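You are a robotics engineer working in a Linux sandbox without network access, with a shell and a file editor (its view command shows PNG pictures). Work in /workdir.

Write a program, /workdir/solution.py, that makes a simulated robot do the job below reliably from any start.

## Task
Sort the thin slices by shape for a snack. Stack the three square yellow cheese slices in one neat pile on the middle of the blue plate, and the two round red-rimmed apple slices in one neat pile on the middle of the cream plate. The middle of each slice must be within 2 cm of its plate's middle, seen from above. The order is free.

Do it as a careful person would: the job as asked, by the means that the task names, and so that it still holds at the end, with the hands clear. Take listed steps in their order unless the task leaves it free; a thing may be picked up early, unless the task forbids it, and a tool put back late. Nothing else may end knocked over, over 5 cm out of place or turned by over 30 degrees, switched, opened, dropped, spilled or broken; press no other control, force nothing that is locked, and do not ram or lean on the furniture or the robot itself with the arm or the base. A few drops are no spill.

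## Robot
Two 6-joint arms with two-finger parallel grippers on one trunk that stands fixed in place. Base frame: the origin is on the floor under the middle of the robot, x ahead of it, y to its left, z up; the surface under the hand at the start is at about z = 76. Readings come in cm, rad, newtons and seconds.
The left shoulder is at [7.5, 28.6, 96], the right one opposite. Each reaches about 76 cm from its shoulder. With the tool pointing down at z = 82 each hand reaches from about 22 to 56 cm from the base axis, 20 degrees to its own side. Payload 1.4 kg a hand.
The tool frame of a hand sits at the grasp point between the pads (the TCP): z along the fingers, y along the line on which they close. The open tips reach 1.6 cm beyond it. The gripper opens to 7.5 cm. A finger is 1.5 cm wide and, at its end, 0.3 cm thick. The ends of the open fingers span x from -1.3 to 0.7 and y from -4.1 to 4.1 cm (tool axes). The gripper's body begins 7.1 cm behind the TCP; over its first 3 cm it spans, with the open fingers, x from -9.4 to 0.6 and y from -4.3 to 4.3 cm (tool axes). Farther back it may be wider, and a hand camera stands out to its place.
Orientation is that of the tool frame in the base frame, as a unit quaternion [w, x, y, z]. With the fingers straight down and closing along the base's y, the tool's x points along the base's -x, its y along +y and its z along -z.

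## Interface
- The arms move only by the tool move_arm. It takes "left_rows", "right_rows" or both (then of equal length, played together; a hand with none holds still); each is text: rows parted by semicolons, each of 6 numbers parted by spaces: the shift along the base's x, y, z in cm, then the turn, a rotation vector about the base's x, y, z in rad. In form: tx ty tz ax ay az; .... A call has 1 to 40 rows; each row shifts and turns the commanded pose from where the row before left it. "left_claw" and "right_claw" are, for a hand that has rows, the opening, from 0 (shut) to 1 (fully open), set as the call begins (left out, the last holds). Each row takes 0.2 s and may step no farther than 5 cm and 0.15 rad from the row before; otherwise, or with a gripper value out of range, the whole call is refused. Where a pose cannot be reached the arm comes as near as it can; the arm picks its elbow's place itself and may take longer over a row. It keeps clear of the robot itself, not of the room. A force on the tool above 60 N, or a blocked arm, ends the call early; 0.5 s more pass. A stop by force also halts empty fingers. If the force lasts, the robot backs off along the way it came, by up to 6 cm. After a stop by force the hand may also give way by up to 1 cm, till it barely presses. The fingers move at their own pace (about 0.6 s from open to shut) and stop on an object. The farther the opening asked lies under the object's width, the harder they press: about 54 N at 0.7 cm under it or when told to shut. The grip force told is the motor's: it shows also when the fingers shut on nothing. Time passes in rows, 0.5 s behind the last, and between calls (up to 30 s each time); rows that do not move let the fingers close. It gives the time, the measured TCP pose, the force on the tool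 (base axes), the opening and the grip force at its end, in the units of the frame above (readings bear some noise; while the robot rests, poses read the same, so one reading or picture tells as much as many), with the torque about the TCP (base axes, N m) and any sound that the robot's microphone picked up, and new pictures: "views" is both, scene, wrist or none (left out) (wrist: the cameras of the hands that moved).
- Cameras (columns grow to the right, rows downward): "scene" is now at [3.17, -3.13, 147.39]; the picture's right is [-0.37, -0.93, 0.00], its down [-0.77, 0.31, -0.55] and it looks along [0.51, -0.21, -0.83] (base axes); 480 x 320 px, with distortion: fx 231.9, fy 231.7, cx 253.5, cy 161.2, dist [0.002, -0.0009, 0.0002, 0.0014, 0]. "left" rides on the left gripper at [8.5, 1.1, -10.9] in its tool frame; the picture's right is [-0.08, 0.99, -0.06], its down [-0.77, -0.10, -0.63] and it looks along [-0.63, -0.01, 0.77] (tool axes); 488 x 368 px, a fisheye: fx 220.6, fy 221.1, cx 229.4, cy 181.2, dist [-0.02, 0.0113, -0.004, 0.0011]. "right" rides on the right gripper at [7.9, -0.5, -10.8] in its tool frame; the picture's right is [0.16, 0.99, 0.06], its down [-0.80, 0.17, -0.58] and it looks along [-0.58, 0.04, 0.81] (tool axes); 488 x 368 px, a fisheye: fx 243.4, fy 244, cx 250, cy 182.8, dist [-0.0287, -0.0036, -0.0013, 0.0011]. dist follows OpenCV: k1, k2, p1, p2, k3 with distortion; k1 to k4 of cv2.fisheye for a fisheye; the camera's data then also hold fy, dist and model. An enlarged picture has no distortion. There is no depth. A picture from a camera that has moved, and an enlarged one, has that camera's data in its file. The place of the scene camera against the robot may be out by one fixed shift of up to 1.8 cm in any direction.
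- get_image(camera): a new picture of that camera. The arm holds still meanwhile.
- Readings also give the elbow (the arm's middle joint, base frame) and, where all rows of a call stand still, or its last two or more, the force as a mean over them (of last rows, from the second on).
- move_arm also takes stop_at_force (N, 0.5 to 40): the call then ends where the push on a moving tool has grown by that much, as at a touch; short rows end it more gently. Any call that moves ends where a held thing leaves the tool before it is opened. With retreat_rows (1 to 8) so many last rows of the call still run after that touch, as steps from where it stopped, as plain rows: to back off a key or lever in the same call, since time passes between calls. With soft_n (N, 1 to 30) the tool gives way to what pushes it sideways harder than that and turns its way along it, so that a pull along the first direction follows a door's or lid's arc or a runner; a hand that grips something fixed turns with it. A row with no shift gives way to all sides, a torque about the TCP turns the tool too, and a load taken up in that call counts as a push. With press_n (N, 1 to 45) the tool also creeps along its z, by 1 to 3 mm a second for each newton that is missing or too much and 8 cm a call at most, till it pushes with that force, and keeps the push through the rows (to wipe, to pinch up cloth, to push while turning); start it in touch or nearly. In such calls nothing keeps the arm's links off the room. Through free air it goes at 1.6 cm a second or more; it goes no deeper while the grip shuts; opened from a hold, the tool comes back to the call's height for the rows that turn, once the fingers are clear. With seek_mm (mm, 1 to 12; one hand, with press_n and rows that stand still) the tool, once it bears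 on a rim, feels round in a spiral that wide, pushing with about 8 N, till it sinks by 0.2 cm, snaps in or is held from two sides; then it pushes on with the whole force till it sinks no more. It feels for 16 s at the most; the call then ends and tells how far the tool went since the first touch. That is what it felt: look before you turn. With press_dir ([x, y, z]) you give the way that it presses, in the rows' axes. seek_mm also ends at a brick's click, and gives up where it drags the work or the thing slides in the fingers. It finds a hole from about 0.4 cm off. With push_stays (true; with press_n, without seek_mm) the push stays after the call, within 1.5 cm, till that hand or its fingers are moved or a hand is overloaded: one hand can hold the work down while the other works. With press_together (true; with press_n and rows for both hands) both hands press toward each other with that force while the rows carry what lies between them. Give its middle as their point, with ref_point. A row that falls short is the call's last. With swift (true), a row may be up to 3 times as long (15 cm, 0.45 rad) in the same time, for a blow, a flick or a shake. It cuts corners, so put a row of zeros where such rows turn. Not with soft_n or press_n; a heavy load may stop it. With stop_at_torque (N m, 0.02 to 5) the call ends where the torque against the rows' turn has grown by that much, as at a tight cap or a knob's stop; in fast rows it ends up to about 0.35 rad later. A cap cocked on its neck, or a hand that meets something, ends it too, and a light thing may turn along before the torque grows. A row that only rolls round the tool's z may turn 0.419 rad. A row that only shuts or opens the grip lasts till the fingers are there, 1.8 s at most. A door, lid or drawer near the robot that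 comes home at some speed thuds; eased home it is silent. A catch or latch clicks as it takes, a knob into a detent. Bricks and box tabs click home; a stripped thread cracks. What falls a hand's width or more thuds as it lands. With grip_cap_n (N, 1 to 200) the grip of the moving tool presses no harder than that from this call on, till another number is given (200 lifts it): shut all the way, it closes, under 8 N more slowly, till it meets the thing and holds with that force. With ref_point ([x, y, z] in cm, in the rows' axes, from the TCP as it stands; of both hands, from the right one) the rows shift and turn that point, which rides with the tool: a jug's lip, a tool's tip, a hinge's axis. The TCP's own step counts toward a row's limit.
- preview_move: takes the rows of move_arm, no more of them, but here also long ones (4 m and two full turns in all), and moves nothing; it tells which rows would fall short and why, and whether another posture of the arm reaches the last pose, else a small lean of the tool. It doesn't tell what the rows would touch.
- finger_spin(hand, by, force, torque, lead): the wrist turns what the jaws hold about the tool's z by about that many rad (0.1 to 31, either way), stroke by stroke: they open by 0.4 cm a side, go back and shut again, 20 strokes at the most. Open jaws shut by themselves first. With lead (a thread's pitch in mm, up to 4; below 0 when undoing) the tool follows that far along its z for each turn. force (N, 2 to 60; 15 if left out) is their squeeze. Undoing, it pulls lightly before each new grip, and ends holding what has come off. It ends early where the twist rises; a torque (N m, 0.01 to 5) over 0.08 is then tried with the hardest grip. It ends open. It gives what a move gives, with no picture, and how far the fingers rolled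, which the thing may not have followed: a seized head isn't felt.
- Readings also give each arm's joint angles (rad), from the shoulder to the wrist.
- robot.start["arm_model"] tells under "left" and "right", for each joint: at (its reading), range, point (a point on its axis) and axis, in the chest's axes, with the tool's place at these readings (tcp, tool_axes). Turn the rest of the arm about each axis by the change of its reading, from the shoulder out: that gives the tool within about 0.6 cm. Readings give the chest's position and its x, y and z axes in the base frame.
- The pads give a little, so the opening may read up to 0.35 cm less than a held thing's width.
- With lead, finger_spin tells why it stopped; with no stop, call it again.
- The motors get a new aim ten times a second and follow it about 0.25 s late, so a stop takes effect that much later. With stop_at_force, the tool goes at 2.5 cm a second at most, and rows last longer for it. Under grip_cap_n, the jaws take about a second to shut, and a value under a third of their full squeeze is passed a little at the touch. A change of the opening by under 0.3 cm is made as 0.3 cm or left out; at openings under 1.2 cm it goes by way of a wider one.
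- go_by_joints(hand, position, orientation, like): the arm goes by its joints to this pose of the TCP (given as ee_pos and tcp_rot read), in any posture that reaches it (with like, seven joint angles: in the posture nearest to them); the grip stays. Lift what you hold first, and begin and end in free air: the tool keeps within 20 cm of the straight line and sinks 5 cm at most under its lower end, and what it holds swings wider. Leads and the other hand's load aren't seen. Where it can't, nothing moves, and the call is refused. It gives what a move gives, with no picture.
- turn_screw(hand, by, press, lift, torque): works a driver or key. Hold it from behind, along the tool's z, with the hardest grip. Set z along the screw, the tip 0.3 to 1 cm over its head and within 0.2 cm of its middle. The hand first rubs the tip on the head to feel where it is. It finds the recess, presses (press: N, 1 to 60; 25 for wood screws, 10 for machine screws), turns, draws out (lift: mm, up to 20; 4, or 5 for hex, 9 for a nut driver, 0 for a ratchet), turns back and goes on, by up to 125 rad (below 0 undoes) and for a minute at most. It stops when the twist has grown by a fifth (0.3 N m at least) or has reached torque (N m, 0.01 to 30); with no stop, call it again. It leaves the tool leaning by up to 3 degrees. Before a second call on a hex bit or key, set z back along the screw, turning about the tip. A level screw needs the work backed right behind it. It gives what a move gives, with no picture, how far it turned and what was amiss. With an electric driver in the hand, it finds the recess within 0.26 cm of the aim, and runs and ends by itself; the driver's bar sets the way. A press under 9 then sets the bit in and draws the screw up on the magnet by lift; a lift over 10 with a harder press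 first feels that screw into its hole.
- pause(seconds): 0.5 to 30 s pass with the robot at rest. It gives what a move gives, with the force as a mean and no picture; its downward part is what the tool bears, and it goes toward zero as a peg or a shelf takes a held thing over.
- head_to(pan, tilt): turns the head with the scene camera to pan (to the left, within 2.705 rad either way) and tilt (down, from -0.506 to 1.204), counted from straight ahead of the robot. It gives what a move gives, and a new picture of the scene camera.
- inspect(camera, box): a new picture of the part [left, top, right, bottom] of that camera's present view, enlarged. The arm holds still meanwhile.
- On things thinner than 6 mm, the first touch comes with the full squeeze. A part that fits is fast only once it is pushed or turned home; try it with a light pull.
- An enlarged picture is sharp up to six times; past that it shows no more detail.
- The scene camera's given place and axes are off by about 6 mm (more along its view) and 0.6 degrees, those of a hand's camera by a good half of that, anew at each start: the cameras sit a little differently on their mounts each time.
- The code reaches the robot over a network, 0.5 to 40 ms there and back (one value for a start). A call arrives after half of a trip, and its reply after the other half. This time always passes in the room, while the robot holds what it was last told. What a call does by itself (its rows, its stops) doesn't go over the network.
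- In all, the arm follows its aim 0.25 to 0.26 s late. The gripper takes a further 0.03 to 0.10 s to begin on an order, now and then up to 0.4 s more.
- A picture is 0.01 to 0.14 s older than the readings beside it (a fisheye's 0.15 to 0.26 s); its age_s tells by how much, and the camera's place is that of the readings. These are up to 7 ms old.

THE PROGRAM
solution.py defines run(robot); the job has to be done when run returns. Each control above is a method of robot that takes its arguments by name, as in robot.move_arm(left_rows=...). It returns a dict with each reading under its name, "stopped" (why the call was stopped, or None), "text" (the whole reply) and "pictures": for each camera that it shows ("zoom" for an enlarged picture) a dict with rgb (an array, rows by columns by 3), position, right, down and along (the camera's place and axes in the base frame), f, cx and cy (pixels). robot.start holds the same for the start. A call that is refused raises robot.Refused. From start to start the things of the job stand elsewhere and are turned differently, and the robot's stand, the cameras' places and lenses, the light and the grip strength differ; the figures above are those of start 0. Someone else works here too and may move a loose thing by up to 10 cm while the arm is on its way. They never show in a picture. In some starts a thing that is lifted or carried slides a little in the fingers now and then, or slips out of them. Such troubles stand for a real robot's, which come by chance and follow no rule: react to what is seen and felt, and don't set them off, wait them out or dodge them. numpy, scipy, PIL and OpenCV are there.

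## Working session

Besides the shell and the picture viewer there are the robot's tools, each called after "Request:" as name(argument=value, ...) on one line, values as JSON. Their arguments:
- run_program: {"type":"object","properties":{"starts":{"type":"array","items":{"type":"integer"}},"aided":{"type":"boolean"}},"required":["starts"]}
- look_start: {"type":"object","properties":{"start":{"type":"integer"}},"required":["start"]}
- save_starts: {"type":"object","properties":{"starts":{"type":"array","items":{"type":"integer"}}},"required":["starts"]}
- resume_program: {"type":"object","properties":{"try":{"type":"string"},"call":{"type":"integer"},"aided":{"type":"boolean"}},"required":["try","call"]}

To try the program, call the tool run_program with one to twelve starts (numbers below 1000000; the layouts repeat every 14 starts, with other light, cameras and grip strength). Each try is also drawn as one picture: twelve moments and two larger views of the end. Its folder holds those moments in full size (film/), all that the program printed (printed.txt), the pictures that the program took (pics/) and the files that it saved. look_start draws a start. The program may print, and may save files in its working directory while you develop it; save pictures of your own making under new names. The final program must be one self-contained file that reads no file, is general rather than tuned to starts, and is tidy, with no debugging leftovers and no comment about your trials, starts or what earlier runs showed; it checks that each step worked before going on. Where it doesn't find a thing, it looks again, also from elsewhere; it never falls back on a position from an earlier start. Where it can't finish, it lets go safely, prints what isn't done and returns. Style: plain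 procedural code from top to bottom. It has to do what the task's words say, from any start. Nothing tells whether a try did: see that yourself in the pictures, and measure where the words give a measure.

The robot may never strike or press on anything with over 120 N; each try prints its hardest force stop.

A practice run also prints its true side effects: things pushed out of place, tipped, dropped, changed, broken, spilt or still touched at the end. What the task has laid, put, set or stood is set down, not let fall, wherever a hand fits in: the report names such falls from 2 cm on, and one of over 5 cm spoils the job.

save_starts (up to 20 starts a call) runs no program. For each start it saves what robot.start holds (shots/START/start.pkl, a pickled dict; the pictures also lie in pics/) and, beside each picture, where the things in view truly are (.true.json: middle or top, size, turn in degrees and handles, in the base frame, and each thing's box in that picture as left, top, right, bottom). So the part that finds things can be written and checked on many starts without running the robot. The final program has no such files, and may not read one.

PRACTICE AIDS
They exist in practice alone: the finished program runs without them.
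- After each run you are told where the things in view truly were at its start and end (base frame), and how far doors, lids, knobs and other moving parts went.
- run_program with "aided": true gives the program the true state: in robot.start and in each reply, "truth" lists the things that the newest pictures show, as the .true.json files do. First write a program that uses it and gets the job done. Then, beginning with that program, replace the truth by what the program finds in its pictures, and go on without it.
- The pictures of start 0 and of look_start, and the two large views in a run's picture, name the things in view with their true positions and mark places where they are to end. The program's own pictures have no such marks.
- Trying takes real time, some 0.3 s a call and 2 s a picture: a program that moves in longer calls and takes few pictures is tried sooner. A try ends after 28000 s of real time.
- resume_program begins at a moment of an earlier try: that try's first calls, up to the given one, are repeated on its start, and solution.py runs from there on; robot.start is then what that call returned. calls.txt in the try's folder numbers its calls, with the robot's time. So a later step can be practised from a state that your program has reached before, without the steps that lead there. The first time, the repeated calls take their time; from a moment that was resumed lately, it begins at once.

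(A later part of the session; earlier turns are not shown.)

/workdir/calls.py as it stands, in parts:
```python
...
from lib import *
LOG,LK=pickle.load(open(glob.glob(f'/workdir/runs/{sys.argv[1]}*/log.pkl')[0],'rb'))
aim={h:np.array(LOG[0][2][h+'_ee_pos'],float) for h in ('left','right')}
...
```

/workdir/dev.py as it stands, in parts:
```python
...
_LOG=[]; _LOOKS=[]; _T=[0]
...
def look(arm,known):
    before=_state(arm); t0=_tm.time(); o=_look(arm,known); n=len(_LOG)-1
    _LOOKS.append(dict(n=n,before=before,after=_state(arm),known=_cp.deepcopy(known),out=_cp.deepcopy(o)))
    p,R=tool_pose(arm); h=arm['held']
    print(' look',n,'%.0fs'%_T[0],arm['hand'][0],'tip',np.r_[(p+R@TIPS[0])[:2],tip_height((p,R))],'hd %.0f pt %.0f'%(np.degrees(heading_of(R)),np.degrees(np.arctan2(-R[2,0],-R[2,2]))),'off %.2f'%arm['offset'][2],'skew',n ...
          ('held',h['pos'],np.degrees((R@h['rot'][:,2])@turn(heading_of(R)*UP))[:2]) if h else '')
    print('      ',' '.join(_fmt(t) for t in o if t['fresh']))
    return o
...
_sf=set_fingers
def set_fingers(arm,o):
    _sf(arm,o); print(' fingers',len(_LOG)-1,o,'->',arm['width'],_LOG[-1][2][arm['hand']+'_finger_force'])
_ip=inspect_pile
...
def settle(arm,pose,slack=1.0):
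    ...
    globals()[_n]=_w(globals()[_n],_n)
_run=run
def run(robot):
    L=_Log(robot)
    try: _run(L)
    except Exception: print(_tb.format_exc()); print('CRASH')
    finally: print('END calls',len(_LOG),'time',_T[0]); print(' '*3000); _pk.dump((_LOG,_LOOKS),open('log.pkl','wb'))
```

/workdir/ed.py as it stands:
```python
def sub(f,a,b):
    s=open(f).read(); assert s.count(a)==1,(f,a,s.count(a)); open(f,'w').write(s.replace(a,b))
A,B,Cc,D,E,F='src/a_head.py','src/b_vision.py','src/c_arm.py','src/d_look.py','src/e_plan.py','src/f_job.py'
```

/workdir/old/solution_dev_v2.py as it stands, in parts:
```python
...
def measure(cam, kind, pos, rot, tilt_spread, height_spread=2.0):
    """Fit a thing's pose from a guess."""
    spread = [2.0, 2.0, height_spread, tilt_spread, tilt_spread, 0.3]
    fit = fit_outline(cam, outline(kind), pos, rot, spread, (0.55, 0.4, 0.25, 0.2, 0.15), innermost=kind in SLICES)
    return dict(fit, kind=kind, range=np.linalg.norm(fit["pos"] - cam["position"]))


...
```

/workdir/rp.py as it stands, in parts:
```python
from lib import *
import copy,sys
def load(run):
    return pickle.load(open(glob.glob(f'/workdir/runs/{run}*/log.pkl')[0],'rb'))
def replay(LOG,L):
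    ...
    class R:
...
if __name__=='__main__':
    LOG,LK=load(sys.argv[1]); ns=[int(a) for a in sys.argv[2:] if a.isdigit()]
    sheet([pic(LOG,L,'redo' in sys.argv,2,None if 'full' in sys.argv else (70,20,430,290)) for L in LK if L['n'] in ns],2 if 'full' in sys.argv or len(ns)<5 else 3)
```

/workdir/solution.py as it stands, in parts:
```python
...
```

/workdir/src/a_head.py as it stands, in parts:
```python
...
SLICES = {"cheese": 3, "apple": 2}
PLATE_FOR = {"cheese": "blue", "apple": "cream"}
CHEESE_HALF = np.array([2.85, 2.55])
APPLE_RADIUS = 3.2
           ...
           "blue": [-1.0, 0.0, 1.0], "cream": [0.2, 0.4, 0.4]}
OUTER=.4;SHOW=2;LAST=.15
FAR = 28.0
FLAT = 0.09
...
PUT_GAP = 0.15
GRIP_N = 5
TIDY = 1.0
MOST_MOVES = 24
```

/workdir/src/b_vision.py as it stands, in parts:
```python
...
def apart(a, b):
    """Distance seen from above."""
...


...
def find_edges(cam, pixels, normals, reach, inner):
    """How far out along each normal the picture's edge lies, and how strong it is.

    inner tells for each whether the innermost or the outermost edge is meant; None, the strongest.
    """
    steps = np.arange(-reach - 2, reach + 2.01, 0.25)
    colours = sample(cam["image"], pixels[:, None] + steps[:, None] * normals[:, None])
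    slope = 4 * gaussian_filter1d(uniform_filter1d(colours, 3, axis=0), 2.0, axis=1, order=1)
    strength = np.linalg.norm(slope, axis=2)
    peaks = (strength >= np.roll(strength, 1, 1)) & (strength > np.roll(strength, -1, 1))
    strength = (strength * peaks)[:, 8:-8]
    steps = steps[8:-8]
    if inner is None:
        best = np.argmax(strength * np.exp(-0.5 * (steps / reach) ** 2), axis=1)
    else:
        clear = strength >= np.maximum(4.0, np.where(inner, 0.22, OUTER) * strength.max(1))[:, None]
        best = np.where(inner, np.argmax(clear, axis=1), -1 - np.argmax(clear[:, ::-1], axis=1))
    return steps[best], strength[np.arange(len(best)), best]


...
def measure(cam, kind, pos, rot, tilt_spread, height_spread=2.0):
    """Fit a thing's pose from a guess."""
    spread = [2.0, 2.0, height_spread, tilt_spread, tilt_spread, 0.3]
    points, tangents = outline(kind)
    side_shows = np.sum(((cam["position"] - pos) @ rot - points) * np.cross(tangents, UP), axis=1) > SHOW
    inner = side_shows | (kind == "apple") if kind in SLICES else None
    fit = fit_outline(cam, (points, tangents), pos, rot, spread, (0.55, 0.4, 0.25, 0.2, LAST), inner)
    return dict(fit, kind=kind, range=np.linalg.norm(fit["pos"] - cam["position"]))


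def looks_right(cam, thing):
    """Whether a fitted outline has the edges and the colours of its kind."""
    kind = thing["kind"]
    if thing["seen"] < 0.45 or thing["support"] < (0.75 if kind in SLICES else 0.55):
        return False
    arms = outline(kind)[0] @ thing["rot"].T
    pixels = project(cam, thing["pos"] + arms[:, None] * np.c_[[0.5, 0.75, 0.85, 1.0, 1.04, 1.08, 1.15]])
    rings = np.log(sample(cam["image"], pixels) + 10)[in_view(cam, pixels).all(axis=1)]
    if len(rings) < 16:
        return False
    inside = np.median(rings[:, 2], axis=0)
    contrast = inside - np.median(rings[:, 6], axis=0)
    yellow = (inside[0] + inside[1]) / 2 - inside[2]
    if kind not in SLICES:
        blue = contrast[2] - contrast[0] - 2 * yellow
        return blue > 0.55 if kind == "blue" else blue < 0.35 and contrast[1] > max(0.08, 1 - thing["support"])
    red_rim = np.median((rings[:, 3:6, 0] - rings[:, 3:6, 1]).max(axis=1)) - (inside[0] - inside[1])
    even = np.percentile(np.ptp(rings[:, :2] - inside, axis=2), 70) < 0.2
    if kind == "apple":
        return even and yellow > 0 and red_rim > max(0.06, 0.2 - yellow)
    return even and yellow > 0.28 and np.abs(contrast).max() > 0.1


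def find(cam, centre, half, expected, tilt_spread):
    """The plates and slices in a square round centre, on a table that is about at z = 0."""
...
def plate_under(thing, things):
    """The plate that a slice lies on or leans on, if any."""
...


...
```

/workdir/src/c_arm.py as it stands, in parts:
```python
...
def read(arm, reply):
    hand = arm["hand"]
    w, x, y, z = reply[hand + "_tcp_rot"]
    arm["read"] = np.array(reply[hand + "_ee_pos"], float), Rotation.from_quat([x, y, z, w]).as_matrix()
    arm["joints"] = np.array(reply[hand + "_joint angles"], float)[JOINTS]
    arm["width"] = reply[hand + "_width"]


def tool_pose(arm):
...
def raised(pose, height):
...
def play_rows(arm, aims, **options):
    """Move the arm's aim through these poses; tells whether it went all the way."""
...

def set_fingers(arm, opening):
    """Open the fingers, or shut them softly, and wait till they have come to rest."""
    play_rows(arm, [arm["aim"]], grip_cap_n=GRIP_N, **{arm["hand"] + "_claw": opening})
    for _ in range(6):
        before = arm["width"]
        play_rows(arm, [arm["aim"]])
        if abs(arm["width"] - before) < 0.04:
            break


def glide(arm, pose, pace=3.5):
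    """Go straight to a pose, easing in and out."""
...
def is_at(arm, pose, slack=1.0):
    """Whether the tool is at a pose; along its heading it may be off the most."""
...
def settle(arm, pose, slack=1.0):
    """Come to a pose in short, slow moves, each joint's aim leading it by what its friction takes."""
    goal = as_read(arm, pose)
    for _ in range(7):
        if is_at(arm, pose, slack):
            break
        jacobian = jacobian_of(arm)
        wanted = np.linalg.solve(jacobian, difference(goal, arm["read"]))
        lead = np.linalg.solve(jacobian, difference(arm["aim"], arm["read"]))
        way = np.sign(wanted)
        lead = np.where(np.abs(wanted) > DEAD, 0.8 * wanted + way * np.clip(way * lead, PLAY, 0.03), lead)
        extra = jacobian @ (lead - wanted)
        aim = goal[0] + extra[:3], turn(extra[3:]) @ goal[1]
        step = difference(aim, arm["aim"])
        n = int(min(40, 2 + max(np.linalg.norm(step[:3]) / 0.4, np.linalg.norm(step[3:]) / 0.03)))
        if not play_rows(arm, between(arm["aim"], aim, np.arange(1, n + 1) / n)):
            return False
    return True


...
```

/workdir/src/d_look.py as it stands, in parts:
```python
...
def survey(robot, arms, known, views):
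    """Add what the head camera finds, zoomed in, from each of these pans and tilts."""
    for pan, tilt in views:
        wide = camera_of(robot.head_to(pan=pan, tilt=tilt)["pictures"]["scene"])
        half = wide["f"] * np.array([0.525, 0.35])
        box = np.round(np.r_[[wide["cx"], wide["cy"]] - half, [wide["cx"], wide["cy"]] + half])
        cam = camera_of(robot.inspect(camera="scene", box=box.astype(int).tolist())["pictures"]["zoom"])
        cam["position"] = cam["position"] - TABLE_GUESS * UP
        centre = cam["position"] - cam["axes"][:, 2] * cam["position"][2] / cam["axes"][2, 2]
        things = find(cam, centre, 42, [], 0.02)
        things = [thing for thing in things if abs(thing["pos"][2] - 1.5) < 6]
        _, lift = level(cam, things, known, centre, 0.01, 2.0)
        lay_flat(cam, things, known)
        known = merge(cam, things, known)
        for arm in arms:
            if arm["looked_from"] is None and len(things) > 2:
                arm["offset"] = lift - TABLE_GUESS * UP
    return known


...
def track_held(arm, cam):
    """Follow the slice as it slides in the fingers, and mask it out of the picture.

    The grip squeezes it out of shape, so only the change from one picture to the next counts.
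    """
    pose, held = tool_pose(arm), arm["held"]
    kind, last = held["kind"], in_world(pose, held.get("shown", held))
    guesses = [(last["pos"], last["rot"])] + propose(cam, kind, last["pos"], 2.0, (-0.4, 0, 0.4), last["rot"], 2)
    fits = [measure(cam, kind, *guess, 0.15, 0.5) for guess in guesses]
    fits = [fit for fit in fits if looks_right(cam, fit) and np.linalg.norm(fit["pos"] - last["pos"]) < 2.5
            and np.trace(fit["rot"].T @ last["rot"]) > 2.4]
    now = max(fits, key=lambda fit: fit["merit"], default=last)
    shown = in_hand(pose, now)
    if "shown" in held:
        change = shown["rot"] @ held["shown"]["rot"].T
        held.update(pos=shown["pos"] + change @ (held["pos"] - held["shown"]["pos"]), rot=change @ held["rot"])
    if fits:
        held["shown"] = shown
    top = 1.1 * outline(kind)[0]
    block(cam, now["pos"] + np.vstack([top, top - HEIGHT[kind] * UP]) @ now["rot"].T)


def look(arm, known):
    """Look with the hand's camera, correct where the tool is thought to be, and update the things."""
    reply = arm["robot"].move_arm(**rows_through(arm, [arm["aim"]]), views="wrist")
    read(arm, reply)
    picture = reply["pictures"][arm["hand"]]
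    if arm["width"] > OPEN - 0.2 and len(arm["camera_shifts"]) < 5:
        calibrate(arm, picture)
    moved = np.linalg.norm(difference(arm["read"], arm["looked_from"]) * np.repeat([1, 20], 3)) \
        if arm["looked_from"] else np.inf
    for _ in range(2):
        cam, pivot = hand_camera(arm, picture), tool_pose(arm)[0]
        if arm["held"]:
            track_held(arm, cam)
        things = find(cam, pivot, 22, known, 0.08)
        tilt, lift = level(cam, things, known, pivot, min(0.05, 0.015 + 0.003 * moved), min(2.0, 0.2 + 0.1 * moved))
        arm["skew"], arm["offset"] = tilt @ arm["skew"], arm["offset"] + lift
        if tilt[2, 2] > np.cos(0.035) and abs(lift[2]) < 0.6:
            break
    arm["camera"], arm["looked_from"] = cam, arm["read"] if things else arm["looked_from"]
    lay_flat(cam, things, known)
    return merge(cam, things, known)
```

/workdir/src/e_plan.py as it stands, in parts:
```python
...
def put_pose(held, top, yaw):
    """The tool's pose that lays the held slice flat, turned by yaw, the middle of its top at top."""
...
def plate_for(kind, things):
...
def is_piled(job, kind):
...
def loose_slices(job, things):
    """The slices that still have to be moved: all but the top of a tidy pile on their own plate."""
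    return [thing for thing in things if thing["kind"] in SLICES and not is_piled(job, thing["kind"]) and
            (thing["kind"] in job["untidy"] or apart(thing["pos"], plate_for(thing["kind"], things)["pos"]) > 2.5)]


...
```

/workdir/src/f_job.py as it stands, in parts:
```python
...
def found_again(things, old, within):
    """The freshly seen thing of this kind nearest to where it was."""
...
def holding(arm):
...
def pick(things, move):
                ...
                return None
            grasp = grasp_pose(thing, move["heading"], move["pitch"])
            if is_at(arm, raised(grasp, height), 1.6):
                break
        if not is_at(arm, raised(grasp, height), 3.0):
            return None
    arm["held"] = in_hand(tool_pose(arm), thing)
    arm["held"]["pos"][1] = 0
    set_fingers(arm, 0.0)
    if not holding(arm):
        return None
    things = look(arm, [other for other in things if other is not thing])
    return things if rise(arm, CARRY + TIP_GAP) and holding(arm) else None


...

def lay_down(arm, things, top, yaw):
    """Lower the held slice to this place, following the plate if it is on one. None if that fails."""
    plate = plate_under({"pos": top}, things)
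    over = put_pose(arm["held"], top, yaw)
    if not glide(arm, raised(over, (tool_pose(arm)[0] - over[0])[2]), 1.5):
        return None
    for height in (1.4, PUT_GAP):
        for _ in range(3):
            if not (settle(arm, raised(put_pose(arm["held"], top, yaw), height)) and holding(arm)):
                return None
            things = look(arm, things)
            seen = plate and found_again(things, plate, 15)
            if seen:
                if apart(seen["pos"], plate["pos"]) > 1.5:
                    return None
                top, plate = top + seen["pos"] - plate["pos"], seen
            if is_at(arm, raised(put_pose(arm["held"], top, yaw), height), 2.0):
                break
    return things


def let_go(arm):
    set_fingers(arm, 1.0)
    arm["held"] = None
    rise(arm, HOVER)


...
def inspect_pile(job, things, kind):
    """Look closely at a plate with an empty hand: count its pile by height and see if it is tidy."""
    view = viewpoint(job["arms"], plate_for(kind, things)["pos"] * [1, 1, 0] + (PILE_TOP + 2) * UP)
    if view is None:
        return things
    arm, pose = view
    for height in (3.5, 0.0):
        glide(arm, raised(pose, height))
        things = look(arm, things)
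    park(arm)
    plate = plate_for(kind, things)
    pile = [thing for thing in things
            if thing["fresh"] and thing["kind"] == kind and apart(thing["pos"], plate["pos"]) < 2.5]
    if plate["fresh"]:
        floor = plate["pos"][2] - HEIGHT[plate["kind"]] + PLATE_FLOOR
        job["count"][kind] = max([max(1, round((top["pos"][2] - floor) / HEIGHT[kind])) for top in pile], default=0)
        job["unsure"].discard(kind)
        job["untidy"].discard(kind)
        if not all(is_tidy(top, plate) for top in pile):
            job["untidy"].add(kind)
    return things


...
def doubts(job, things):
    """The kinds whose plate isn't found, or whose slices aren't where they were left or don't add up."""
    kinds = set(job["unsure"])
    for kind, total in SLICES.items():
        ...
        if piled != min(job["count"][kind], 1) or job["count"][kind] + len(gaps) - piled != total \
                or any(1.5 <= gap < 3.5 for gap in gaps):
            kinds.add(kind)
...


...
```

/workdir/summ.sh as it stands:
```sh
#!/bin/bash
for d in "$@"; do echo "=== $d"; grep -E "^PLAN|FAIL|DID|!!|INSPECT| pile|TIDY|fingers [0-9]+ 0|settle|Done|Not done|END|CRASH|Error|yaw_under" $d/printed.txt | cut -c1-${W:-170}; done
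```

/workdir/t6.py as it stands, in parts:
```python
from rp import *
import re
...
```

View /workdir/o.png

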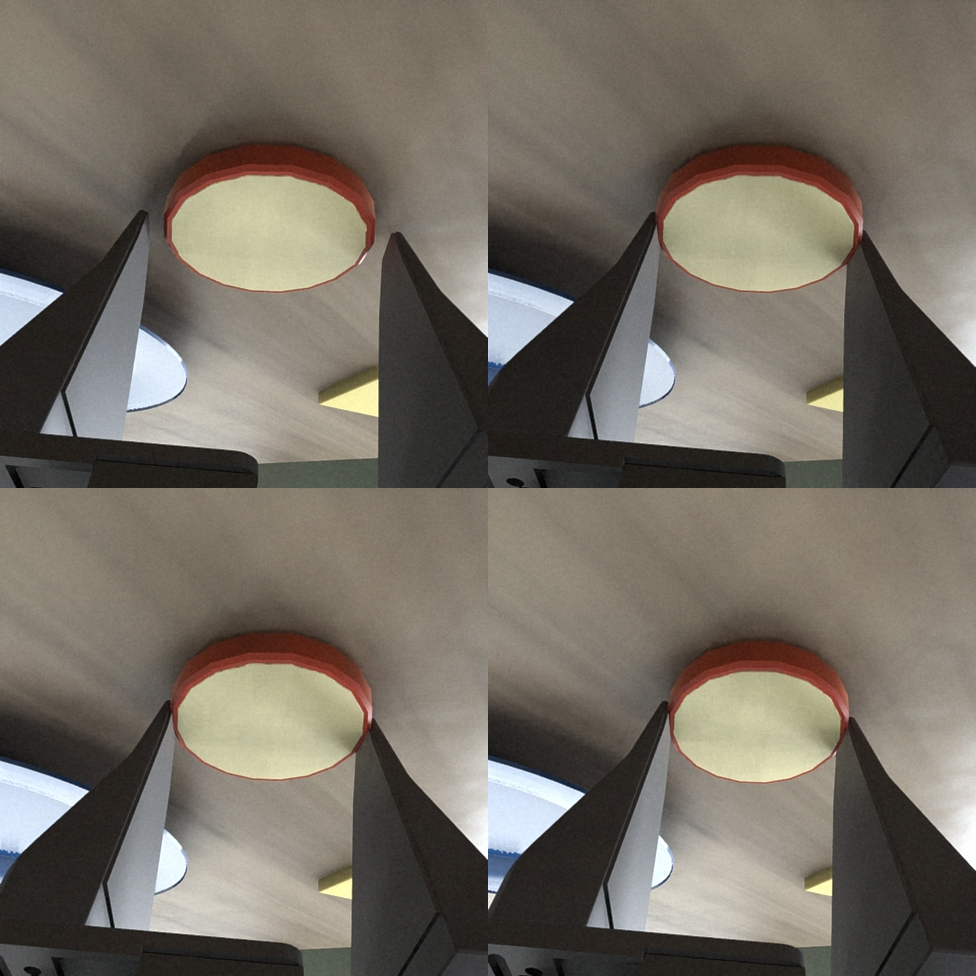

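```bash
cd /workdir && python3 - <<'E'
from ed import *
sub(A,'OUTER=.4;SHOW=2;LAST=.15\n','')
sub(A,'np.array([2.85, 2.55])','np.array([2.88, 2.58])')
sub(A,'GRIP_N = 5\nTIDY = 1.0\n','GRIP_N = {"cheese": 5, "apple": 2}\nTOUCH_N = 5.5\nTIDY = 1.2\n')
sub(B,'np.where(inner, 0.22, OUTER)','np.where(inner, 0.22, 0.35)')
sub(B,'axis=1) > SHOW','axis=1) > 2')
sub(B,'0.2, LAST)','0.2, 0.15)')
# arm
sub(Cc,'''    arm["width"] = reply[hand + "_width"]
''','''    arm["width"], arm["push"] = reply[hand + "_width"], reply[hand + "_ft_force"][2]
''')
sub(Cc,'''def set_fingers(arm, opening):
    """Open the fingers, or shut them softly, and wait till they have come to rest."""
    play_rows(arm, [arm["aim"]], grip_cap_n=GRIP_N, **{arm["hand"] + "_claw": opening})
''','''def set_fingers(arm, opening, **options):
    """Open or shut the fingers, and wait till they have come to rest."""
    play_rows(arm, [arm["aim"]], **{arm["hand"] + "_claw": opening}, **options)
''')
sub(Cc,'''    """Come to a pose in short, slow moves, each joint's aim leading it by what its friction takes."""
''','''    """Come to a pose in short, slow moves, each joint's aim leading it by what its friction takes.

    A touch from below just short of the pose ends it early.
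    """
''')
sub(Cc,'''            return False
    return True


def rise(''','''            return False
        if arm["push"] > TOUCH_N and 0 < arm["read"][0][2] - goal[0][2] < 0.8:
            return play_rows(arm, [raised(arm["aim"], (arm["read"][0][2] - aim[0][2]) / 2)])
    return True


def rise(''')
# held: position only
sub(D,'''    if "shown" in held:
        change = shown["rot"] @ held["shown"]["rot"].T
        held.update(pos=shown["pos"] + change @ (held["pos"] - held["shown"]["pos"]), rot=change @ held["rot"])
''','''    held["pos"] = held["pos"] + shown["pos"] - held.get("shown", shown)["pos"]
''')
sub(D,'''things = [thing for thing in things if abs(thing["pos"][2] - 1.5) < 6]''',
'''things = [thing for thing in things
                  if abs(thing["pos"][2] - 1.5) < 6 and thing["seen"] > (0.9 if thing["kind"] in SLICES else 0.7)]''')
s=open(F).read()
a=s.index('def lay_down('); b=s.index('def let_go(')
s=s[:a]+'''def lay_down(arm, things, top, yaw):
    """Lower the held slice to this place, following the plate if it is on one. None if that fails."""
    plate = plate_under({"pos": top}, things)
    pose = put_pose(arm["held"], top, yaw)
    if not glide(arm, raised(pose, (tool_pose(arm)[0] - pose[0])[2]), 1.5):
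        return None
    for _ in range(3):
        if not (settle(arm, raised(pose, 1.3)) and holding(arm)):
            return None
        things = look(arm, things)
        seen = plate and found_again(things, plate, 15)
        if seen:
            if apart(seen["pos"], plate["pos"]) > 1.5:
                return None
            top, plate = top + seen["pos"] - plate["pos"], seen
        pose = put_pose(arm["held"], top, yaw)
        if is_at(arm, raised(pose, 1.3), 2.0):
            break
    return things if settle(arm, raised(pose, PUT_GAP)) else None


'''+s[b:]
open(F,'w').write(s)
# dev log
s=open('dev.py').read()
s=s.replace("_pk.dump((_LOG,_LOOKS),open('log.pkl','wb'))","_dump()")
s=s.replace("_run=run\n","""def _dump():
    import zlib
    b=zlib.compress(_pk.dumps((_LOG,_LOOKS)),1); n=30000000
    for i in range(0,len(b),n): open('log%d.z'%(i//n),'wb').write(b[i:i+n])
_run=run
""")
s=s.replace("def set_fingers(arm,o):\n    _sf(arm,o);","def set_fingers(arm,o,**k):\n    _sf(arm,o,**k);")
s=s.replace("(R@h['rot'][:,2])","(R@h.get('shown',h)['rot'][:,2])").replace("'w %.2f'%arm['width'],","'w %.2f %.1fN'%(arm['width'],_LOG[-1][2][arm['hand']+'_finger_force']),")
open('dev.py','w').write(s)
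s=open('rp.py').read()
s=s.replace("""    return pickle.load(open(glob.glob(f'/workdir/runs/{run}*/log.pkl')[0],'rb'))""","""    import zlib
    d=(glob.glob(f'/workdir/runs/{run}')+sorted(glob.glob(f'/workdir/runs/{run}*')))[0]; z=sorted(glob.glob(d+'/log*.z'))
    return pickle.loads(zlib.decompress(b''.join(open(f,'rb').read() for f in z))) if z else pickle.load(open(d+'/log.pkl','rb'))""")
open('rp.py','w').write(s)
s=open('calls.py').read()
s=s.replace("from lib import *","from rp import *").replace("pickle.load(open(glob.glob(f'/workdir/runs/{sys.argv[1]}*/log.pkl')[0],'rb'))","load(sys.argv[1])")
open('calls.py','w').write(s)
E
df -h /workdir | tail -1; sed -n '/^PLAN 1.5s/,+5p' runs/013_start10/printed.txt | cut -c1-250; grep -n "preview" runs/01[13]*/printed.txt | cut -c1-330 | head -20
```

```text
/dev/vda        252G  1.7G   80G   3% /
PLAN 1.5s ('right', 'ap(23.7,-10.6,0.90 y0 t0 s1.00 v1.0 r71)', 'cost 1.5 hd 60 pitch -5 puthd 60', None)
 look 55 93s r tip [ 23.29 -11.58   7.24] hd 60 pt -5 off -77.12 skew [-0.97 -0.14] w 7.48 
       ap(22.4,-10.1,0.77 y0 t0 s1.00 v1.0 r21) ap(43.3,-13.8,2.00 y0 t0 s1.00 v1.0 r32) ch(29.9,-15.8,0.75 y101 t0 s1.00 v1.0 r22) ch(31.2,-1.4,1.03 y159 t0 s1.00 v1.0 r27)
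PLAN 0.0s None
FAIL approach 55
SURVEY 58 ap(23.7,-10.7,0.90 y0 t0 s1.00 v1.0 r71) ap(45.9,-15.3,2.00 y0 t0 s1.00 v1.0 r82) ch(33.4,15.8,0.80 y110 t0 s1.00 v1.0 r73) ch(33.3,-1.9,0.80 y156 t0 s1.00 v1.0 r71) bl(55.8,7.8,1.83 y0 t0 s1.00 v1.0 r86) ch(31.1,-16.7,0.80 y98 t0 s0.77 v1.
runs/011_start1/printed.txt:2:   preview left hand would fall short: row 2, 9, 10 (row 2: the arm would meet the robot's body; short by 0.8 cm and 0.0 rad; another posture of the arm reaches the last pose)
runs/011_start1/printed.txt:3:   preview left hand would fall short: row 9 (row 9: the arm would meet the robot's body; short by 3.4 cm and 0.0 rad; another posture of the arm reaches the last pose)
runs/011_start1/printed.txt:7:   preview left hand would fall short: row 2, 8, 9, 10 (row 2: the arm would meet the robot's body; short by 3.6 cm and 0.0 rad; no clear posture reaches the last pose from here; it does with the tool turned by [0.035, 0.262, -0.035] rad about the base axes)
runs/011_start1/printed.txt:18:   preview left hand would fall short: row 2, 8, 9, 10 (row 2: the arm would meet the robot's body; short by 3.5 cm and 0.0 rad; another posture of the arm reaches the last pose)
runs/011_start1/printed.txt:41:   preview left hand would fall short: row 2, 8, 9, 10 (row 2: the arm would meet the robot's body; short by 3.5 cm and 0.0 rad; another posture of the arm reaches the last pose)
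runs/011_start1/printed.txt:42:   preview left hand would fall short: row 2, 8, 9, 10 (row 2: the arm would meet the robot's body; short by 2.9 cm and 0.0 rad; another posture of the arm reaches the last pose)
runs/011_start1/printed.txt:84:   preview left hand would fall short: row 2, 8, 9, 10 (row 2: the arm would meet the robot's body; short by 3.6 cm and 0.0 rad; another posture of the arm reaches the last pose)
runs/011_start1/printed.txt:85:   preview left hand would fall short: row 2, 8, 9, 10 (row 2: the arm would meet the robot's body; short by 3.1 cm and 0.0 rad; another posture of the arm reaches the last pose)
runs/011_start1/printed.txt:86:   preview right hand would fall short: row 9 (row 9: the arm would meet the robot's body; short by 3.4 cm and 0.0 rad; another posture of the arm reaches the last pose)
runs/011_start1/printed.txt:87:   preview right hand would fall short: row 9 (row 9: the arm would meet the robot's body; short by 3.8 cm and 0.0 rad; another posture of the arm reaches the last pose)
runs/011_start1/printed.txt:88:   preview left hand would fall short: row 2, 8, 9, 10 (row 2: the arm would meet the robot's body; short by 2.5 cm and 0.0 rad; another posture of the arm reaches the last pose)
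runs/011_start1/printed.txt:89:   preview right hand would fall short: row 9, 10 (row 9: the arm would meet the robot's body; short by 4.2 cm and 0.0 rad; another posture of the arm reaches the last pose)
runs/011_start1/printed.txt:90:   preview right hand would fall short: row 8, 9, 10 (row 8: the arm would meet the robot's body; short by 0.4 cm and 0.0 rad; another posture of the arm reaches the last pose)
runs/011_start1/printed.txt:101:   preview left hand would fall short: row 2, 8, 9, 10 (row 2: the arm would meet the robot's body; short by 3.6 cm and 0.0 rad; another posture of the arm reaches the last pose)
runs/011_start1/printed.txt:102:   preview left hand would fall short: row 2, 8, 9, 10 (row 2: the arm would meet the robot's body; short by 3.1 cm and 0.0 rad; another posture of the arm reaches the last pose)
runs/011_start1/printed.txt:103:   preview right hand would fall short: row 2, 9 (row 2: the arm would meet the robot's body; short by 1.0 cm and 0.0 rad; another posture of the arm reaches the last pose)
runs/011_start1/printed.txt:104:   preview left hand would fall short: row 2, 8, 9, 10 (row 2: the arm would meet the robot's body; short by 2.5 cm and 0.0 rad; another posture of the arm reaches the last pose)
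runs/011_start1/printed.txt:105:   preview right hand would fall short: row 2, 9, 10 (row 2: the arm would meet the robot's body; short by 2.2 cm and 0.0 rad; another posture of the arm reaches the last pose)
runs/011_start1/printed.txt:106:   preview right hand would fall short: row 2, 9 (row 2: the arm would meet the robot's body; short by 0.4 cm and 0.0 rad; another posture of the arm reaches the last pose)
runs/011_start1/printed.txt:107:   preview right hand would fall short: row 9 (row 9: the arm would meet the robot's body; short by 2.2 cm and 0.0 rad; another posture of the arm reaches the last pose)
```

```bash
cd /workdir && python3 - <<'E'
from ed import *
sub(A,'TIDY = 1.2\n','TIDY = 1.2\nPILE_RADIUS = 4.5\n')
sub(F,'set_fingers(arm, 0.0)','set_fingers(arm, 0.0, grip_cap_n=GRIP_N[thing["kind"]])')
sub(F,'''apart(thing["pos"], plate["pos"]) < 2.5]''','''apart(thing["pos"], plate["pos"]) < PILE_RADIUS]''')
sub(F,'any(1.5 <= gap < 3.5 for gap in gaps)','any(1.5 <= gap < PILE_RADIUS for gap in gaps)')
sub(E,'''    return [thing for thing in things if thing["kind"] in SLICES and not is_piled(job, thing["kind"]) and
            (thing["kind"] in job["untidy"] or apart(thing["pos"], plate_for(thing["kind"], things)["pos"]) > 2.5)]
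''','''    slices = [thing for thing in things if thing["kind"] in SLICES and not is_piled(job, thing["kind"])]
    return [thing for thing in slices if thing["kind"] in job["untidy"]
            or apart(thing["pos"], plate_for(thing["kind"], things)["pos"]) > PILE_RADIUS]
''')
sub(D,'''        things = find(cam, pivot, 22, known, 0.08)
''','''        things = find(cam, pivot, 22, known, 0.08)
        things = [thing for thing in things if thing["range"] < FAR or thing["support"] > 0.75]
''')
E
cat src/*.py dev.py > solution.py; python3 -m pyflakes src/../solution.py 2>&1 | head; python3 tplan.py 0 1; cat t4.py | head -30
```

```text
python3.13: No module named pyflakes
0  | rA p5 h45 c0.9, rA p5 h63 c1.1, lC p15 h-11 c1.2, lC p15 h-71 c1.2, rC p25 h67 c3.7
1  | rA p15 h61 c1.1, lC p0 h7 c1.2, rA p20 h90 c1.8, lC p20 h-97 c2.5, rC* p0 h-27 c3.6, lC p5 h-30 c1.0
2  | rA p15 h58 c0.9, rA p5 h55 c1.1, lC p15 h-17 c2.1, lC p25 h-108 c2.5, rC p30 h-44 c4.2
3  | lC p10 h-33 c1.0, lC p10 h-94 c1.0, rA p15 h68 c1.1, rA p20 h61 c1.2, lC p30 h-78 c2.6
4  | lC p15 h-44 c1.3, rA p20 h65 c1.5, rA p25 h88 c1.7, lC p10 h14 c2.7, lC p30 h-12 c3.3
5  | rA p15 h63 c1.2, lC p15 h-61 c1.5, rA p15 h84 c1.6, lC p25 h-41 c1.8, lC p10 h-24 c3.2
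6  | rA p10 h69 c0.8, lC p5 h2 c1.4, rA p5 h60 c1.4, rC* p0 h-31 c4.2, lC p10 h-30 c0.8, rC* p-30 h-5 c7.0, lC p10 h-30 c0.9
7  | rA p20 h82 c1.5, lC p25 h-96 c1.9, lC p25 h-88 c2.2, rA p30 h81 c2.3, lC p25 h70 c3.1
8  | lC p10 h-97 c1.0, rA p20 h82 c1.2, lC p20 h-91 c1.5, lC p10 h-79 c1.6, rA p15 h78 c2.2
9  | lC p10 h-12 c1.5, rA p25 h62 c1.7, rA p25 h68 c1.7, lC p10 h-84 c3.0, rC* p5 h51 c3.5, lC p15 h-30 c1.0
10  | rA p10 h65 c0.7, lC p20 h-24 c1.6, rA p-15 h58 c1.9, lC p20 h-70 c2.1, rC* p-5 h7 c5.3, lC p20 h-15 c1.7
11  | rA p20 h15 c1.3, lC p25 h-27 c1.8, rA p25 h45 c1.9, lC p25 h-29 c3.2, rC* p5 h-6 c4.2, lC p25 h-30 c2.8
12  | rA p20 h45 c1.3, rA p15 h42 c1.5, lC p30 h-60 c2.6, lC p30 h-66 c3.0, rC* p0 h12 c5.3, lC p30 h-30 c4.1
13  | rA p5 h30 c0.9, lC p10 h-56 c0.9, rA p10 h68 c1.4, lC p10 h-10 c2.3, rC p25 h51 c3.7
from lib import *
from t2 import calib,truecam
def block_hand(cam,p,R,w):
    for sg in (1,-1):
        for part in ([[0.68,0,1.53],[0.68,0.26,1.53],[-0.61,0,1.53],[0.68,.75,-1.2],[-2.64,0,-1.27],[0.68,0,-1.2]],
                     [[0.68,.75,-1.2],[-2.64,0,-1.27],[0.68,0,-1.2],[0.68,2.8,-5.6],[-6.5,0,-6.5],[0.68,0,-7.5],[0.68,2.8,-7.5]]):
            block(cam,p+((np.array(part)+[0,w/2,0])*[1,sg,1])@R.T)
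    block(cam,p+np.array([[x,y,z] for x in(0.6,-9.4) for y in(-5,5) for z in(-6.8,-12)])@R.T)
if __name__=='__main__':
    out=[]; ims=[]
    for s in range(74):
        st=pickle.load(open(f'shots/{s}/start.pkl','rb')); T0=truth(s); z=T0[0]['pos'][2]-HEIGHT[T0[0]['kind']]
        for h in('left','right','scene'):
            cam=camera_of(st['pictures'][h]); ref=cam; centre=np.array([42,0,z]); half=32
            if h!='scene':
                o=truecam(st,h,T0)
                if not o: continue
                ref=o[0]; p,R=tool(st,h); d,_=calib(cam,st,h); cam['position']=cam['position']-R@d
                block_hand(cam,p,R,7.5); centre=np.array([p[0]+3,p[1],z]); half=22
                if len(ims)<6: ims.append((cam['rgb'][:,:,::-1]*.7+cam['blocked'][...,None]*[0,70,0]).astype(np.uint8))
            for kind in HEIGHT:
                hits=set()
                for pos,rot in propose(cam,kind,centre+HEIGHT[kind]*UP,half,(-2,0,2) if h!='scene' else (0,),np.eye(3),6 if kind in SLICES else 3):
                    t=measure(cam,kind,pos,rot,.08 if h!='scene' else .02)
                    lab='none'
                    for i,g in enumerate(T0):
                        if np.linalg.norm(project(ref,g['pos'])-project(cam,t['pos']))<(2 if h!='scene' else 3.5)*cam['f']/t['range']: lab=g['kind']
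                    f=features(cam,t)
                    if f: out.append(dict(f,s=s,h=h,kind=kind,lab=lab,**{k:t[k] for k in('support','seen','merit','range')}))
    pickle.dump(out,open('feat.pkl','wb')); cv2.imwrite('o.png',np.vstack([np.hstack(ims[:3]),np.hstack(ims[3:])]))
```

Request:
run_program(starts=[3,4,5,7], aided=true)

```text
start 3: the program ran to its end; ended at 440 s after 282 calls; force stops 0; side effects: none; picture: runs/016_start3/film.png
truly, at the start (base frame, cm): raclette cheese slice middle [36.1, 21.7, 76.1], turned -123.0 degrees; side plate middle [50.8, 14.9, 76.8], turned -162.0 degrees; raclette cheese slice middle [33.8, 2.5, 76.1], turned 176.0 degrees; raclette cheese slice middle [36.5, -18.2, 76.1], turned -168.0 degrees; apple slice middle [36.0, 9.7, 76.1], turned -14.0 degrees; side plate middle [50.1, -9.0, 76.8], turned -174.0 degrees; apple slice middle [31.2, -6.4, 76.1], turned -7.0 degrees
truly, at the end (base frame, cm): raclette cheese slice middle [59.1, 15.3, 78.2], turned -105.0 degrees; side plate middle [58.8, 14.8, 76.8], turned -162.0 degrees; raclette cheese slice middle [58.7, 14.8, 76.6], turned -105.0 degrees; raclette cheese slice middle [58.7, 15.3, 77.4], turned -105.0 degrees; apple slice middle [50.2, -9.0, 77.5], turned -44.0 degrees; side plate middle [50.1, -9.0, 76.8], turned -174.0 degrees; apple slice middle [50.0, -8.9, 76.6], turned -38.0 degrees

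start 4: the program ran to its end; ended at 466 s after 299 calls; force stops 0; side effects: none; picture: runs/016_start4/film.png
truly, at the start (base frame, cm): raclette cheese slice middle [29.9, 30.4, 76.4], turned 14.0 degrees; side plate middle [54.4, 19.8, 77.1], turned 76.0 degrees; raclette cheese slice middle [29.3, 5.0, 76.4], turned 136.0 degrees; raclette cheese slice middle [39.2, -16.2, 76.4], turned -12.0 degrees; apple slice middle [25.5, 14.7, 76.5], turned 58.0 degrees; side plate middle [53.1, -4.7, 77.1], turned -163.0 degrees; apple slice middle [33.4, -5.8, 76.5], turned -85.0 degrees
truly, at the end (base frame, cm): raclette cheese slice middle [54.8, 19.8, 78.5], turned -3.0 degrees; side plate middle [54.4, 19.8, 77.1], turned 76.0 degrees; raclette cheese slice middle [54.4, 20.0, 76.9], turned 177.0 degrees; raclette cheese slice middle [55.4, 19.9, 77.7], turned -3.0 degrees; apple slice middle [52.8, -4.8, 77.9], turned -32.0 degrees; side plate middle [53.1, -4.6, 77.1], turned -163.0 degrees; apple slice middle [53.2, -4.6, 77.0], turned -116.0 degrees

start 5: the program ran to its end; ended at 639 s after 510 calls; force stops 0; side effects: none; picture: runs/016_start5/film.png
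truly, at the start (base frame, cm): raclette cheese slice middle [34.3, 17.4, 76.0], turned 119.0 degrees; side plate middle [55.1, 16.3, 76.7], turned -79.0 degrees; raclette cheese slice middle [28.9, 3.1, 76.0], turned -24.0 degrees; raclette cheese slice middle [33.4, -16.9, 76.0], turned -41.0 degrees; apple slice middle [24.7, 13.7, 76.0], turned -66.0 degrees; side plate middle [51.2, -8.2, 76.7], turned -175.0 degrees; apple slice middle [30.6, -5.6, 76.0], turned -102.0 degrees
truly, at the end (base frame, cm): raclette cheese slice middle [55.0, 16.4, 76.5], turned 167.0 degrees; side plate middle [55.1, 16.3, 76.7], turned -79.0 degrees; raclette cheese slice middle [55.3, 16.3, 78.1], turned -18.0 degrees; raclette cheese slice middle [55.4, 16.3, 77.3], turned -13.0 degrees; apple slice middle [51.1, -8.3, 77.4], turned -111.0 degrees; side plate middle [51.2, -8.2, 76.7], turned -175.0 degrees; apple slice middle [50.9, -8.1, 76.5], turned 138.0 degrees

start 7: the program ran to its end; ended at 440 s after 303 calls; force stops 0; side effects: none; picture: runs/016_start7/film.png
truly, at the start (base frame, cm): raclette cheese slice middle [36.1, 32.5, 76.7], turned -20.0 degrees; side plate middle [58.9, 17.2, 77.4], turned -167.0 degrees; raclette cheese slice middle [27.6, 4.9, 76.7], turned -178.0 degrees; raclette cheese slice middle [35.8, -12.1, 76.7], turned 174.0 degrees; apple slice middle [26.4, 23.2, 76.7], turned 21.0 degrees; side plate middle [52.3, -6.0, 77.4], turned 164.0 degrees; apple slice middle [28.4, -3.7, 76.7], turned -38.0 degrees
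truly, at the end (base frame, cm): raclette cheese slice middle [59.1, 17.1, 78.0], turned -108.0 degrees; side plate middle [58.9, 17.2, 77.4], turned -167.0 degrees; raclette cheese slice middle [59.6, 17.2, 78.8], turned -108.0 degrees; raclette cheese slice middle [59.1, 17.2, 77.2], turned -105.0 degrees; apple slice middle [52.1, -5.7, 78.1], turned -23.0 degrees; side plate middle [52.3, -6.0, 77.4], turned 164.0 degrees; apple slice middle [52.5, -6.0, 77.2], turned -83.0 degrees
```

```bash
cd /workdir; W=150 ./summ.sh runs/016_start{3,4,5,7} | grep -v -E "yaw_under|settle.*True" | awk '!(/^PLAN/ && prev ~ /^PLAN/) {print} {prev=$0}'; du -sh runs/016*
```

```text
=== runs/016_start3
PLAN 1.1s ('right', 'ap(31.4,-6.9,0.90 y0 t0 s0.98 v1.0 r74)', 'cost 1.1 hd 60 pitch 15 puthd 30', None)
 fingers 19 0.0 -> 6.06 3.3
 TIDY True apple [-0.08  0.11  1.39] yaw 0
PLAN 1.5s ('right', 'ap(36.4,9.2,0.90 y0 t0 s1.00 v1.0 r76)', 'cost 1.1 hd 60 pitch 15 puthd 30', None)
 fingers 67 0.0 -> 6.1 2.5
 TIDY True apple [0.12 0.06 2.25] yaw 150
PLAN 0.7s ('left', 'ch(34.1,2.1,0.80 y175 t0 s1.00 v1.0 r75)', 'cost 2.2 hd -95 pitch 25 puthd -15', None)
 fingers 118 0.0 -> 5.75 3.2
 TIDY True cheese [-0.22  0.03  1.47] yaw 75
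PLAN 0.6s ('left', 'ch(36.5,21.2,0.80 y56 t0 s1.00 v1.0 r78)', 'cost 2.6 hd -34 pitch 25 puthd -16', None)
FAIL approach 149
PLAN 0.6s ('left', 'ch(36.7,-18.8,0.80 y11 t0 s0.98 v1.0 r79)', 'cost 2.4 hd -79 pitch 30 puthd -16', None)
 fingers 174 0.0 -> 5.75 4.3
 TIDY True cheese [-0.28  0.45  2.21] yaw 75
PLAN 0.3s ('left', 'ch(36.5,21.2,0.80 y56 t0 s1.00 v1.0 r78)', 'cost 4.7 hd -34 pitch 0 puthd -60', array([34. ,  0. ,  0.8]))
 fingers 219 0.0 -> 5.77 4.0
PLAN 0.1s ('left', 'ch(33.9,-1.0,0.80 y30 t0 s0.98 v1.0 r75)', 'cost 2.3 hd -60 pitch 30 puthd -15', None)
 fingers 258 0.0 -> 5.75 4.0
 TIDY True cheese [0.1  0.49 3.07] yaw 75
Done: 3 cheese slices are piled on the blue plate.
Done: 2 apple slices are piled on the cream plate.
END calls 283 time 439.9
=== runs/016_start4
PLAN 2.7s ('left', 'ch(28.2,4.4,0.80 y136 t0 s1.00 v1.0 r72)', 'cost 1.3 hd -44 pitch 10 puthd -15', None)
 fingers 18 0.0 -> 5.12 7.5
 TIDY True cheese [-0.09  0.16  1.33] yaw 180
PLAN 2.0s ('right', 'ap(32.4,-6.5,0.90 y0 t0 s1.00 v1.0 r75)', 'cost 1.5 hd 60 pitch 20 puthd 30', None)
 fingers 56 0.0 -> 6.1 4.3
 TIDY True apple [0.2  0.09 1.29] yaw 150
PLAN 1.2s ('right', 'ap(24.4,14.1,0.90 y0 t0 s1.00 v1.0 r73)', 'cost 1.8 hd 90 pitch 20 puthd 30', None)
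 fingers 107 0.0 -> 6.07 5.5
FAIL carry 112
FAIL put 134
PLAN 0.8s ('right', 'ap(32.6,-1.5,0.90 y0 t0 s1.00 v1.0 r75)', 'cost 1.3 hd 60 pitch 20 puthd 0', None)
 fingers 156 0.0 -> 6.07 6.2
 TIDY True apple [-0.25 -0.23  2.24] yaw 120
PLAN 0.5s ('left', 'ch(38.2,-17.1,0.80 y169 t0 s1.00 v1.0 r79)', 'cost 3.4 hd -11 pitch 30 puthd -3', None)
 fingers 213 0.0 -> 5.12 6.8
 TIDY True cheese [0.71 0.29 2.25] yaw 179
INSPECT cheese
 TIDY True cheese [0.8  0.18 2.25] yaw 179
 pile cheese {'cheese': 2, 'apple': 2} set() set() [array([0.8 , 0.18, 2.25])]
PLAN 0.2s ('left', 'ch(29.1,29.2,0.80 y13 t0 s1.00 v1.0 r79)', 'cost 3.5 hd 13 pitch 10 puthd -1', None)
 fingers 273 0.0 -> 5.17 3.6
 TIDY True cheese [0.13 0.05 3.16] yaw 180
Done: 3 cheese slices are piled on the blue plate.
Done: 2 apple slices are piled on the cream plate.
END calls 300 time 465.7
=== runs/016_start5
PLAN 2.2s ('right', 'ap(30.0,-5.7,0.90 y0 t0 s1.00 v1.0 r74)', 'cost 1.2 hd 60 pitch 15 puthd 30', None)
FAIL pick 12
PLAN 2.5s ('left', 'ch(33.3,17.4,0.80 y119 t0 s1.00 v1.0 r77)', 'cost 1.5 hd -61 pitch 15 puthd -15', None)
 fingers 35 0.0 -> 5.18 4.3
 TIDY True cheese [-0.18  0.12  1.28] yaw 165
PLAN 2.2s ('left', 'ch(33.0,-16.9,0.80 y140 t0 s0.75 v1.0 r77)', 'cost 1.7 hd -40 pitch 25 puthd -13', None)
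 fingers 77 0.0 -> 5.15 4.5
 TIDY True cheese [0.08 0.15 2.34] yaw 165
PLAN 1.9s ('right', 'ap(24.1,-8.5,0.90 y0 t0 s1.00 v1.0 r72)', 'cost 2.9 hd 60 pitch 0 puthd 90', None)
FAIL approach 144
PLAN 1.8s ('left', 'ch(28.2,3.1,0.80 y157 t0 s1.00 v1.0 r73)', 'cost 3.1 hd -113 pitch 15 puthd -13', None)
 fingers 195 0.0 -> 5.15 5.0
 TIDY True cheese [0.04 0.08 3.07] yaw 161
PLAN 1.3s ('right', 'ap(24.2,-8.5,0.90 y0 t0 s1.00 v1.0 r72)', 'cost 3.4 hd 75 pitch -15 puthd -60', None)
 fingers 267 0.0 -> 6.05 6.2
   !! 274 move_arm None time_s: 324.4 | right hand out of reach, approached as far as the arm can: row 12 (row 12: joint 6 at its end (1 is at the sho
FAIL carry 274
FAIL put 291
PLAN 0.8s ('right', 'ap(34.0,-0.8,0.90 y0 t0 s1.00 v1.0 r75)', 'cost 0.9 hd 60 pitch 15 puthd 30', None)
 fingers 325 0.0 -> 6.05 5.5
 TIDY True apple [-0.29  0.06  1.35] yaw 135
PLAN 0.7s ('left', 'ap(23.9,13.6,0.90 y0 t0 s0.98 v1.0 r73)', 'cost 4.3 hd -60 pitch -10 puthd -90', array([34. ,  0. ,  0.9]))
 fingers 386 0.0 -> 6.08 4.5
PLAN 0.2s ('right', 'ap(33.6,0.4,0.90 y0 t0 s1.00 v1.0 r75)', 'cost 0.9 hd 60 pitch 15 puthd 30', None)
 fingers 486 0.0 -> 6.05 4.1
 TIDY True apple [-0.09 -0.15  2.25] yaw 150
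Done: 3 cheese slices are piled on the blue plate.
Done: 2 apple slices are piled on the cream plate.
END calls 511 time 638.7
=== runs/016_start7
PLAN 2.5s ('right', 'ap(28.1,-3.8,0.90 y0 t0 s1.00 v1.0 r73)', 'cost 1.6 hd 75 pitch 20 puthd 30', None)
 fingers 18 0.0 -> 6.04 6.1
 TIDY True apple [ 0.17 -0.02  1.36] yaw 135
PLAN 1.5s ('left', 'ch(35.6,-12.1,0.80 y175 t0 s0.88 v1.0 r77)', 'cost 1.9 hd -95 pitch 25 puthd -15', None)
 fingers 72 0.0 -> 5.76 2.9
 TIDY True cheese [ 0.1  -0.02  1.26] yaw 75
PLAN 1.3s ('left', 'ch(35.3,32.4,0.80 y160 t0 s1.00 v1.0 r82)', 'cost 2.2 hd -20 pitch 20 puthd -15', None)
 fingers 127 0.0 -> 5.75 4.6
 TIDY True cheese [ 0.07 -0.04  2.06] yaw 73
PLAN 0.9s ('left', 'ch(27.2,4.8,0.80 y3 t0 s1.00 v1.0 r73)', 'cost 2.1 hd -87 pitch 20 puthd -17', None)
 fingers 188 0.0 -> 5.76 3.6
 TIDY True cheese [ 0.7  -0.03  2.84] yaw 73
PLAN 0.6s ('right', 'ap(25.8,23.0,0.90 y0 t0 s1.00 v1.0 r76)', 'cost 2.6 hd 75 pitch 30 puthd 30', None)
 fingers 274 0.0 -> 6.02 6.4
 TIDY True apple [-0.09  0.33  2.25] yaw 135
Done: 3 cheese slices are piled on the blue plate.
Done: 2 apple slices are piled on the cream plate.
END calls 304 time 440.0
258M	runs/016_start3
252M	runs/016_start4
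332M	runs/016_start5
216M	runs/016_start7
```

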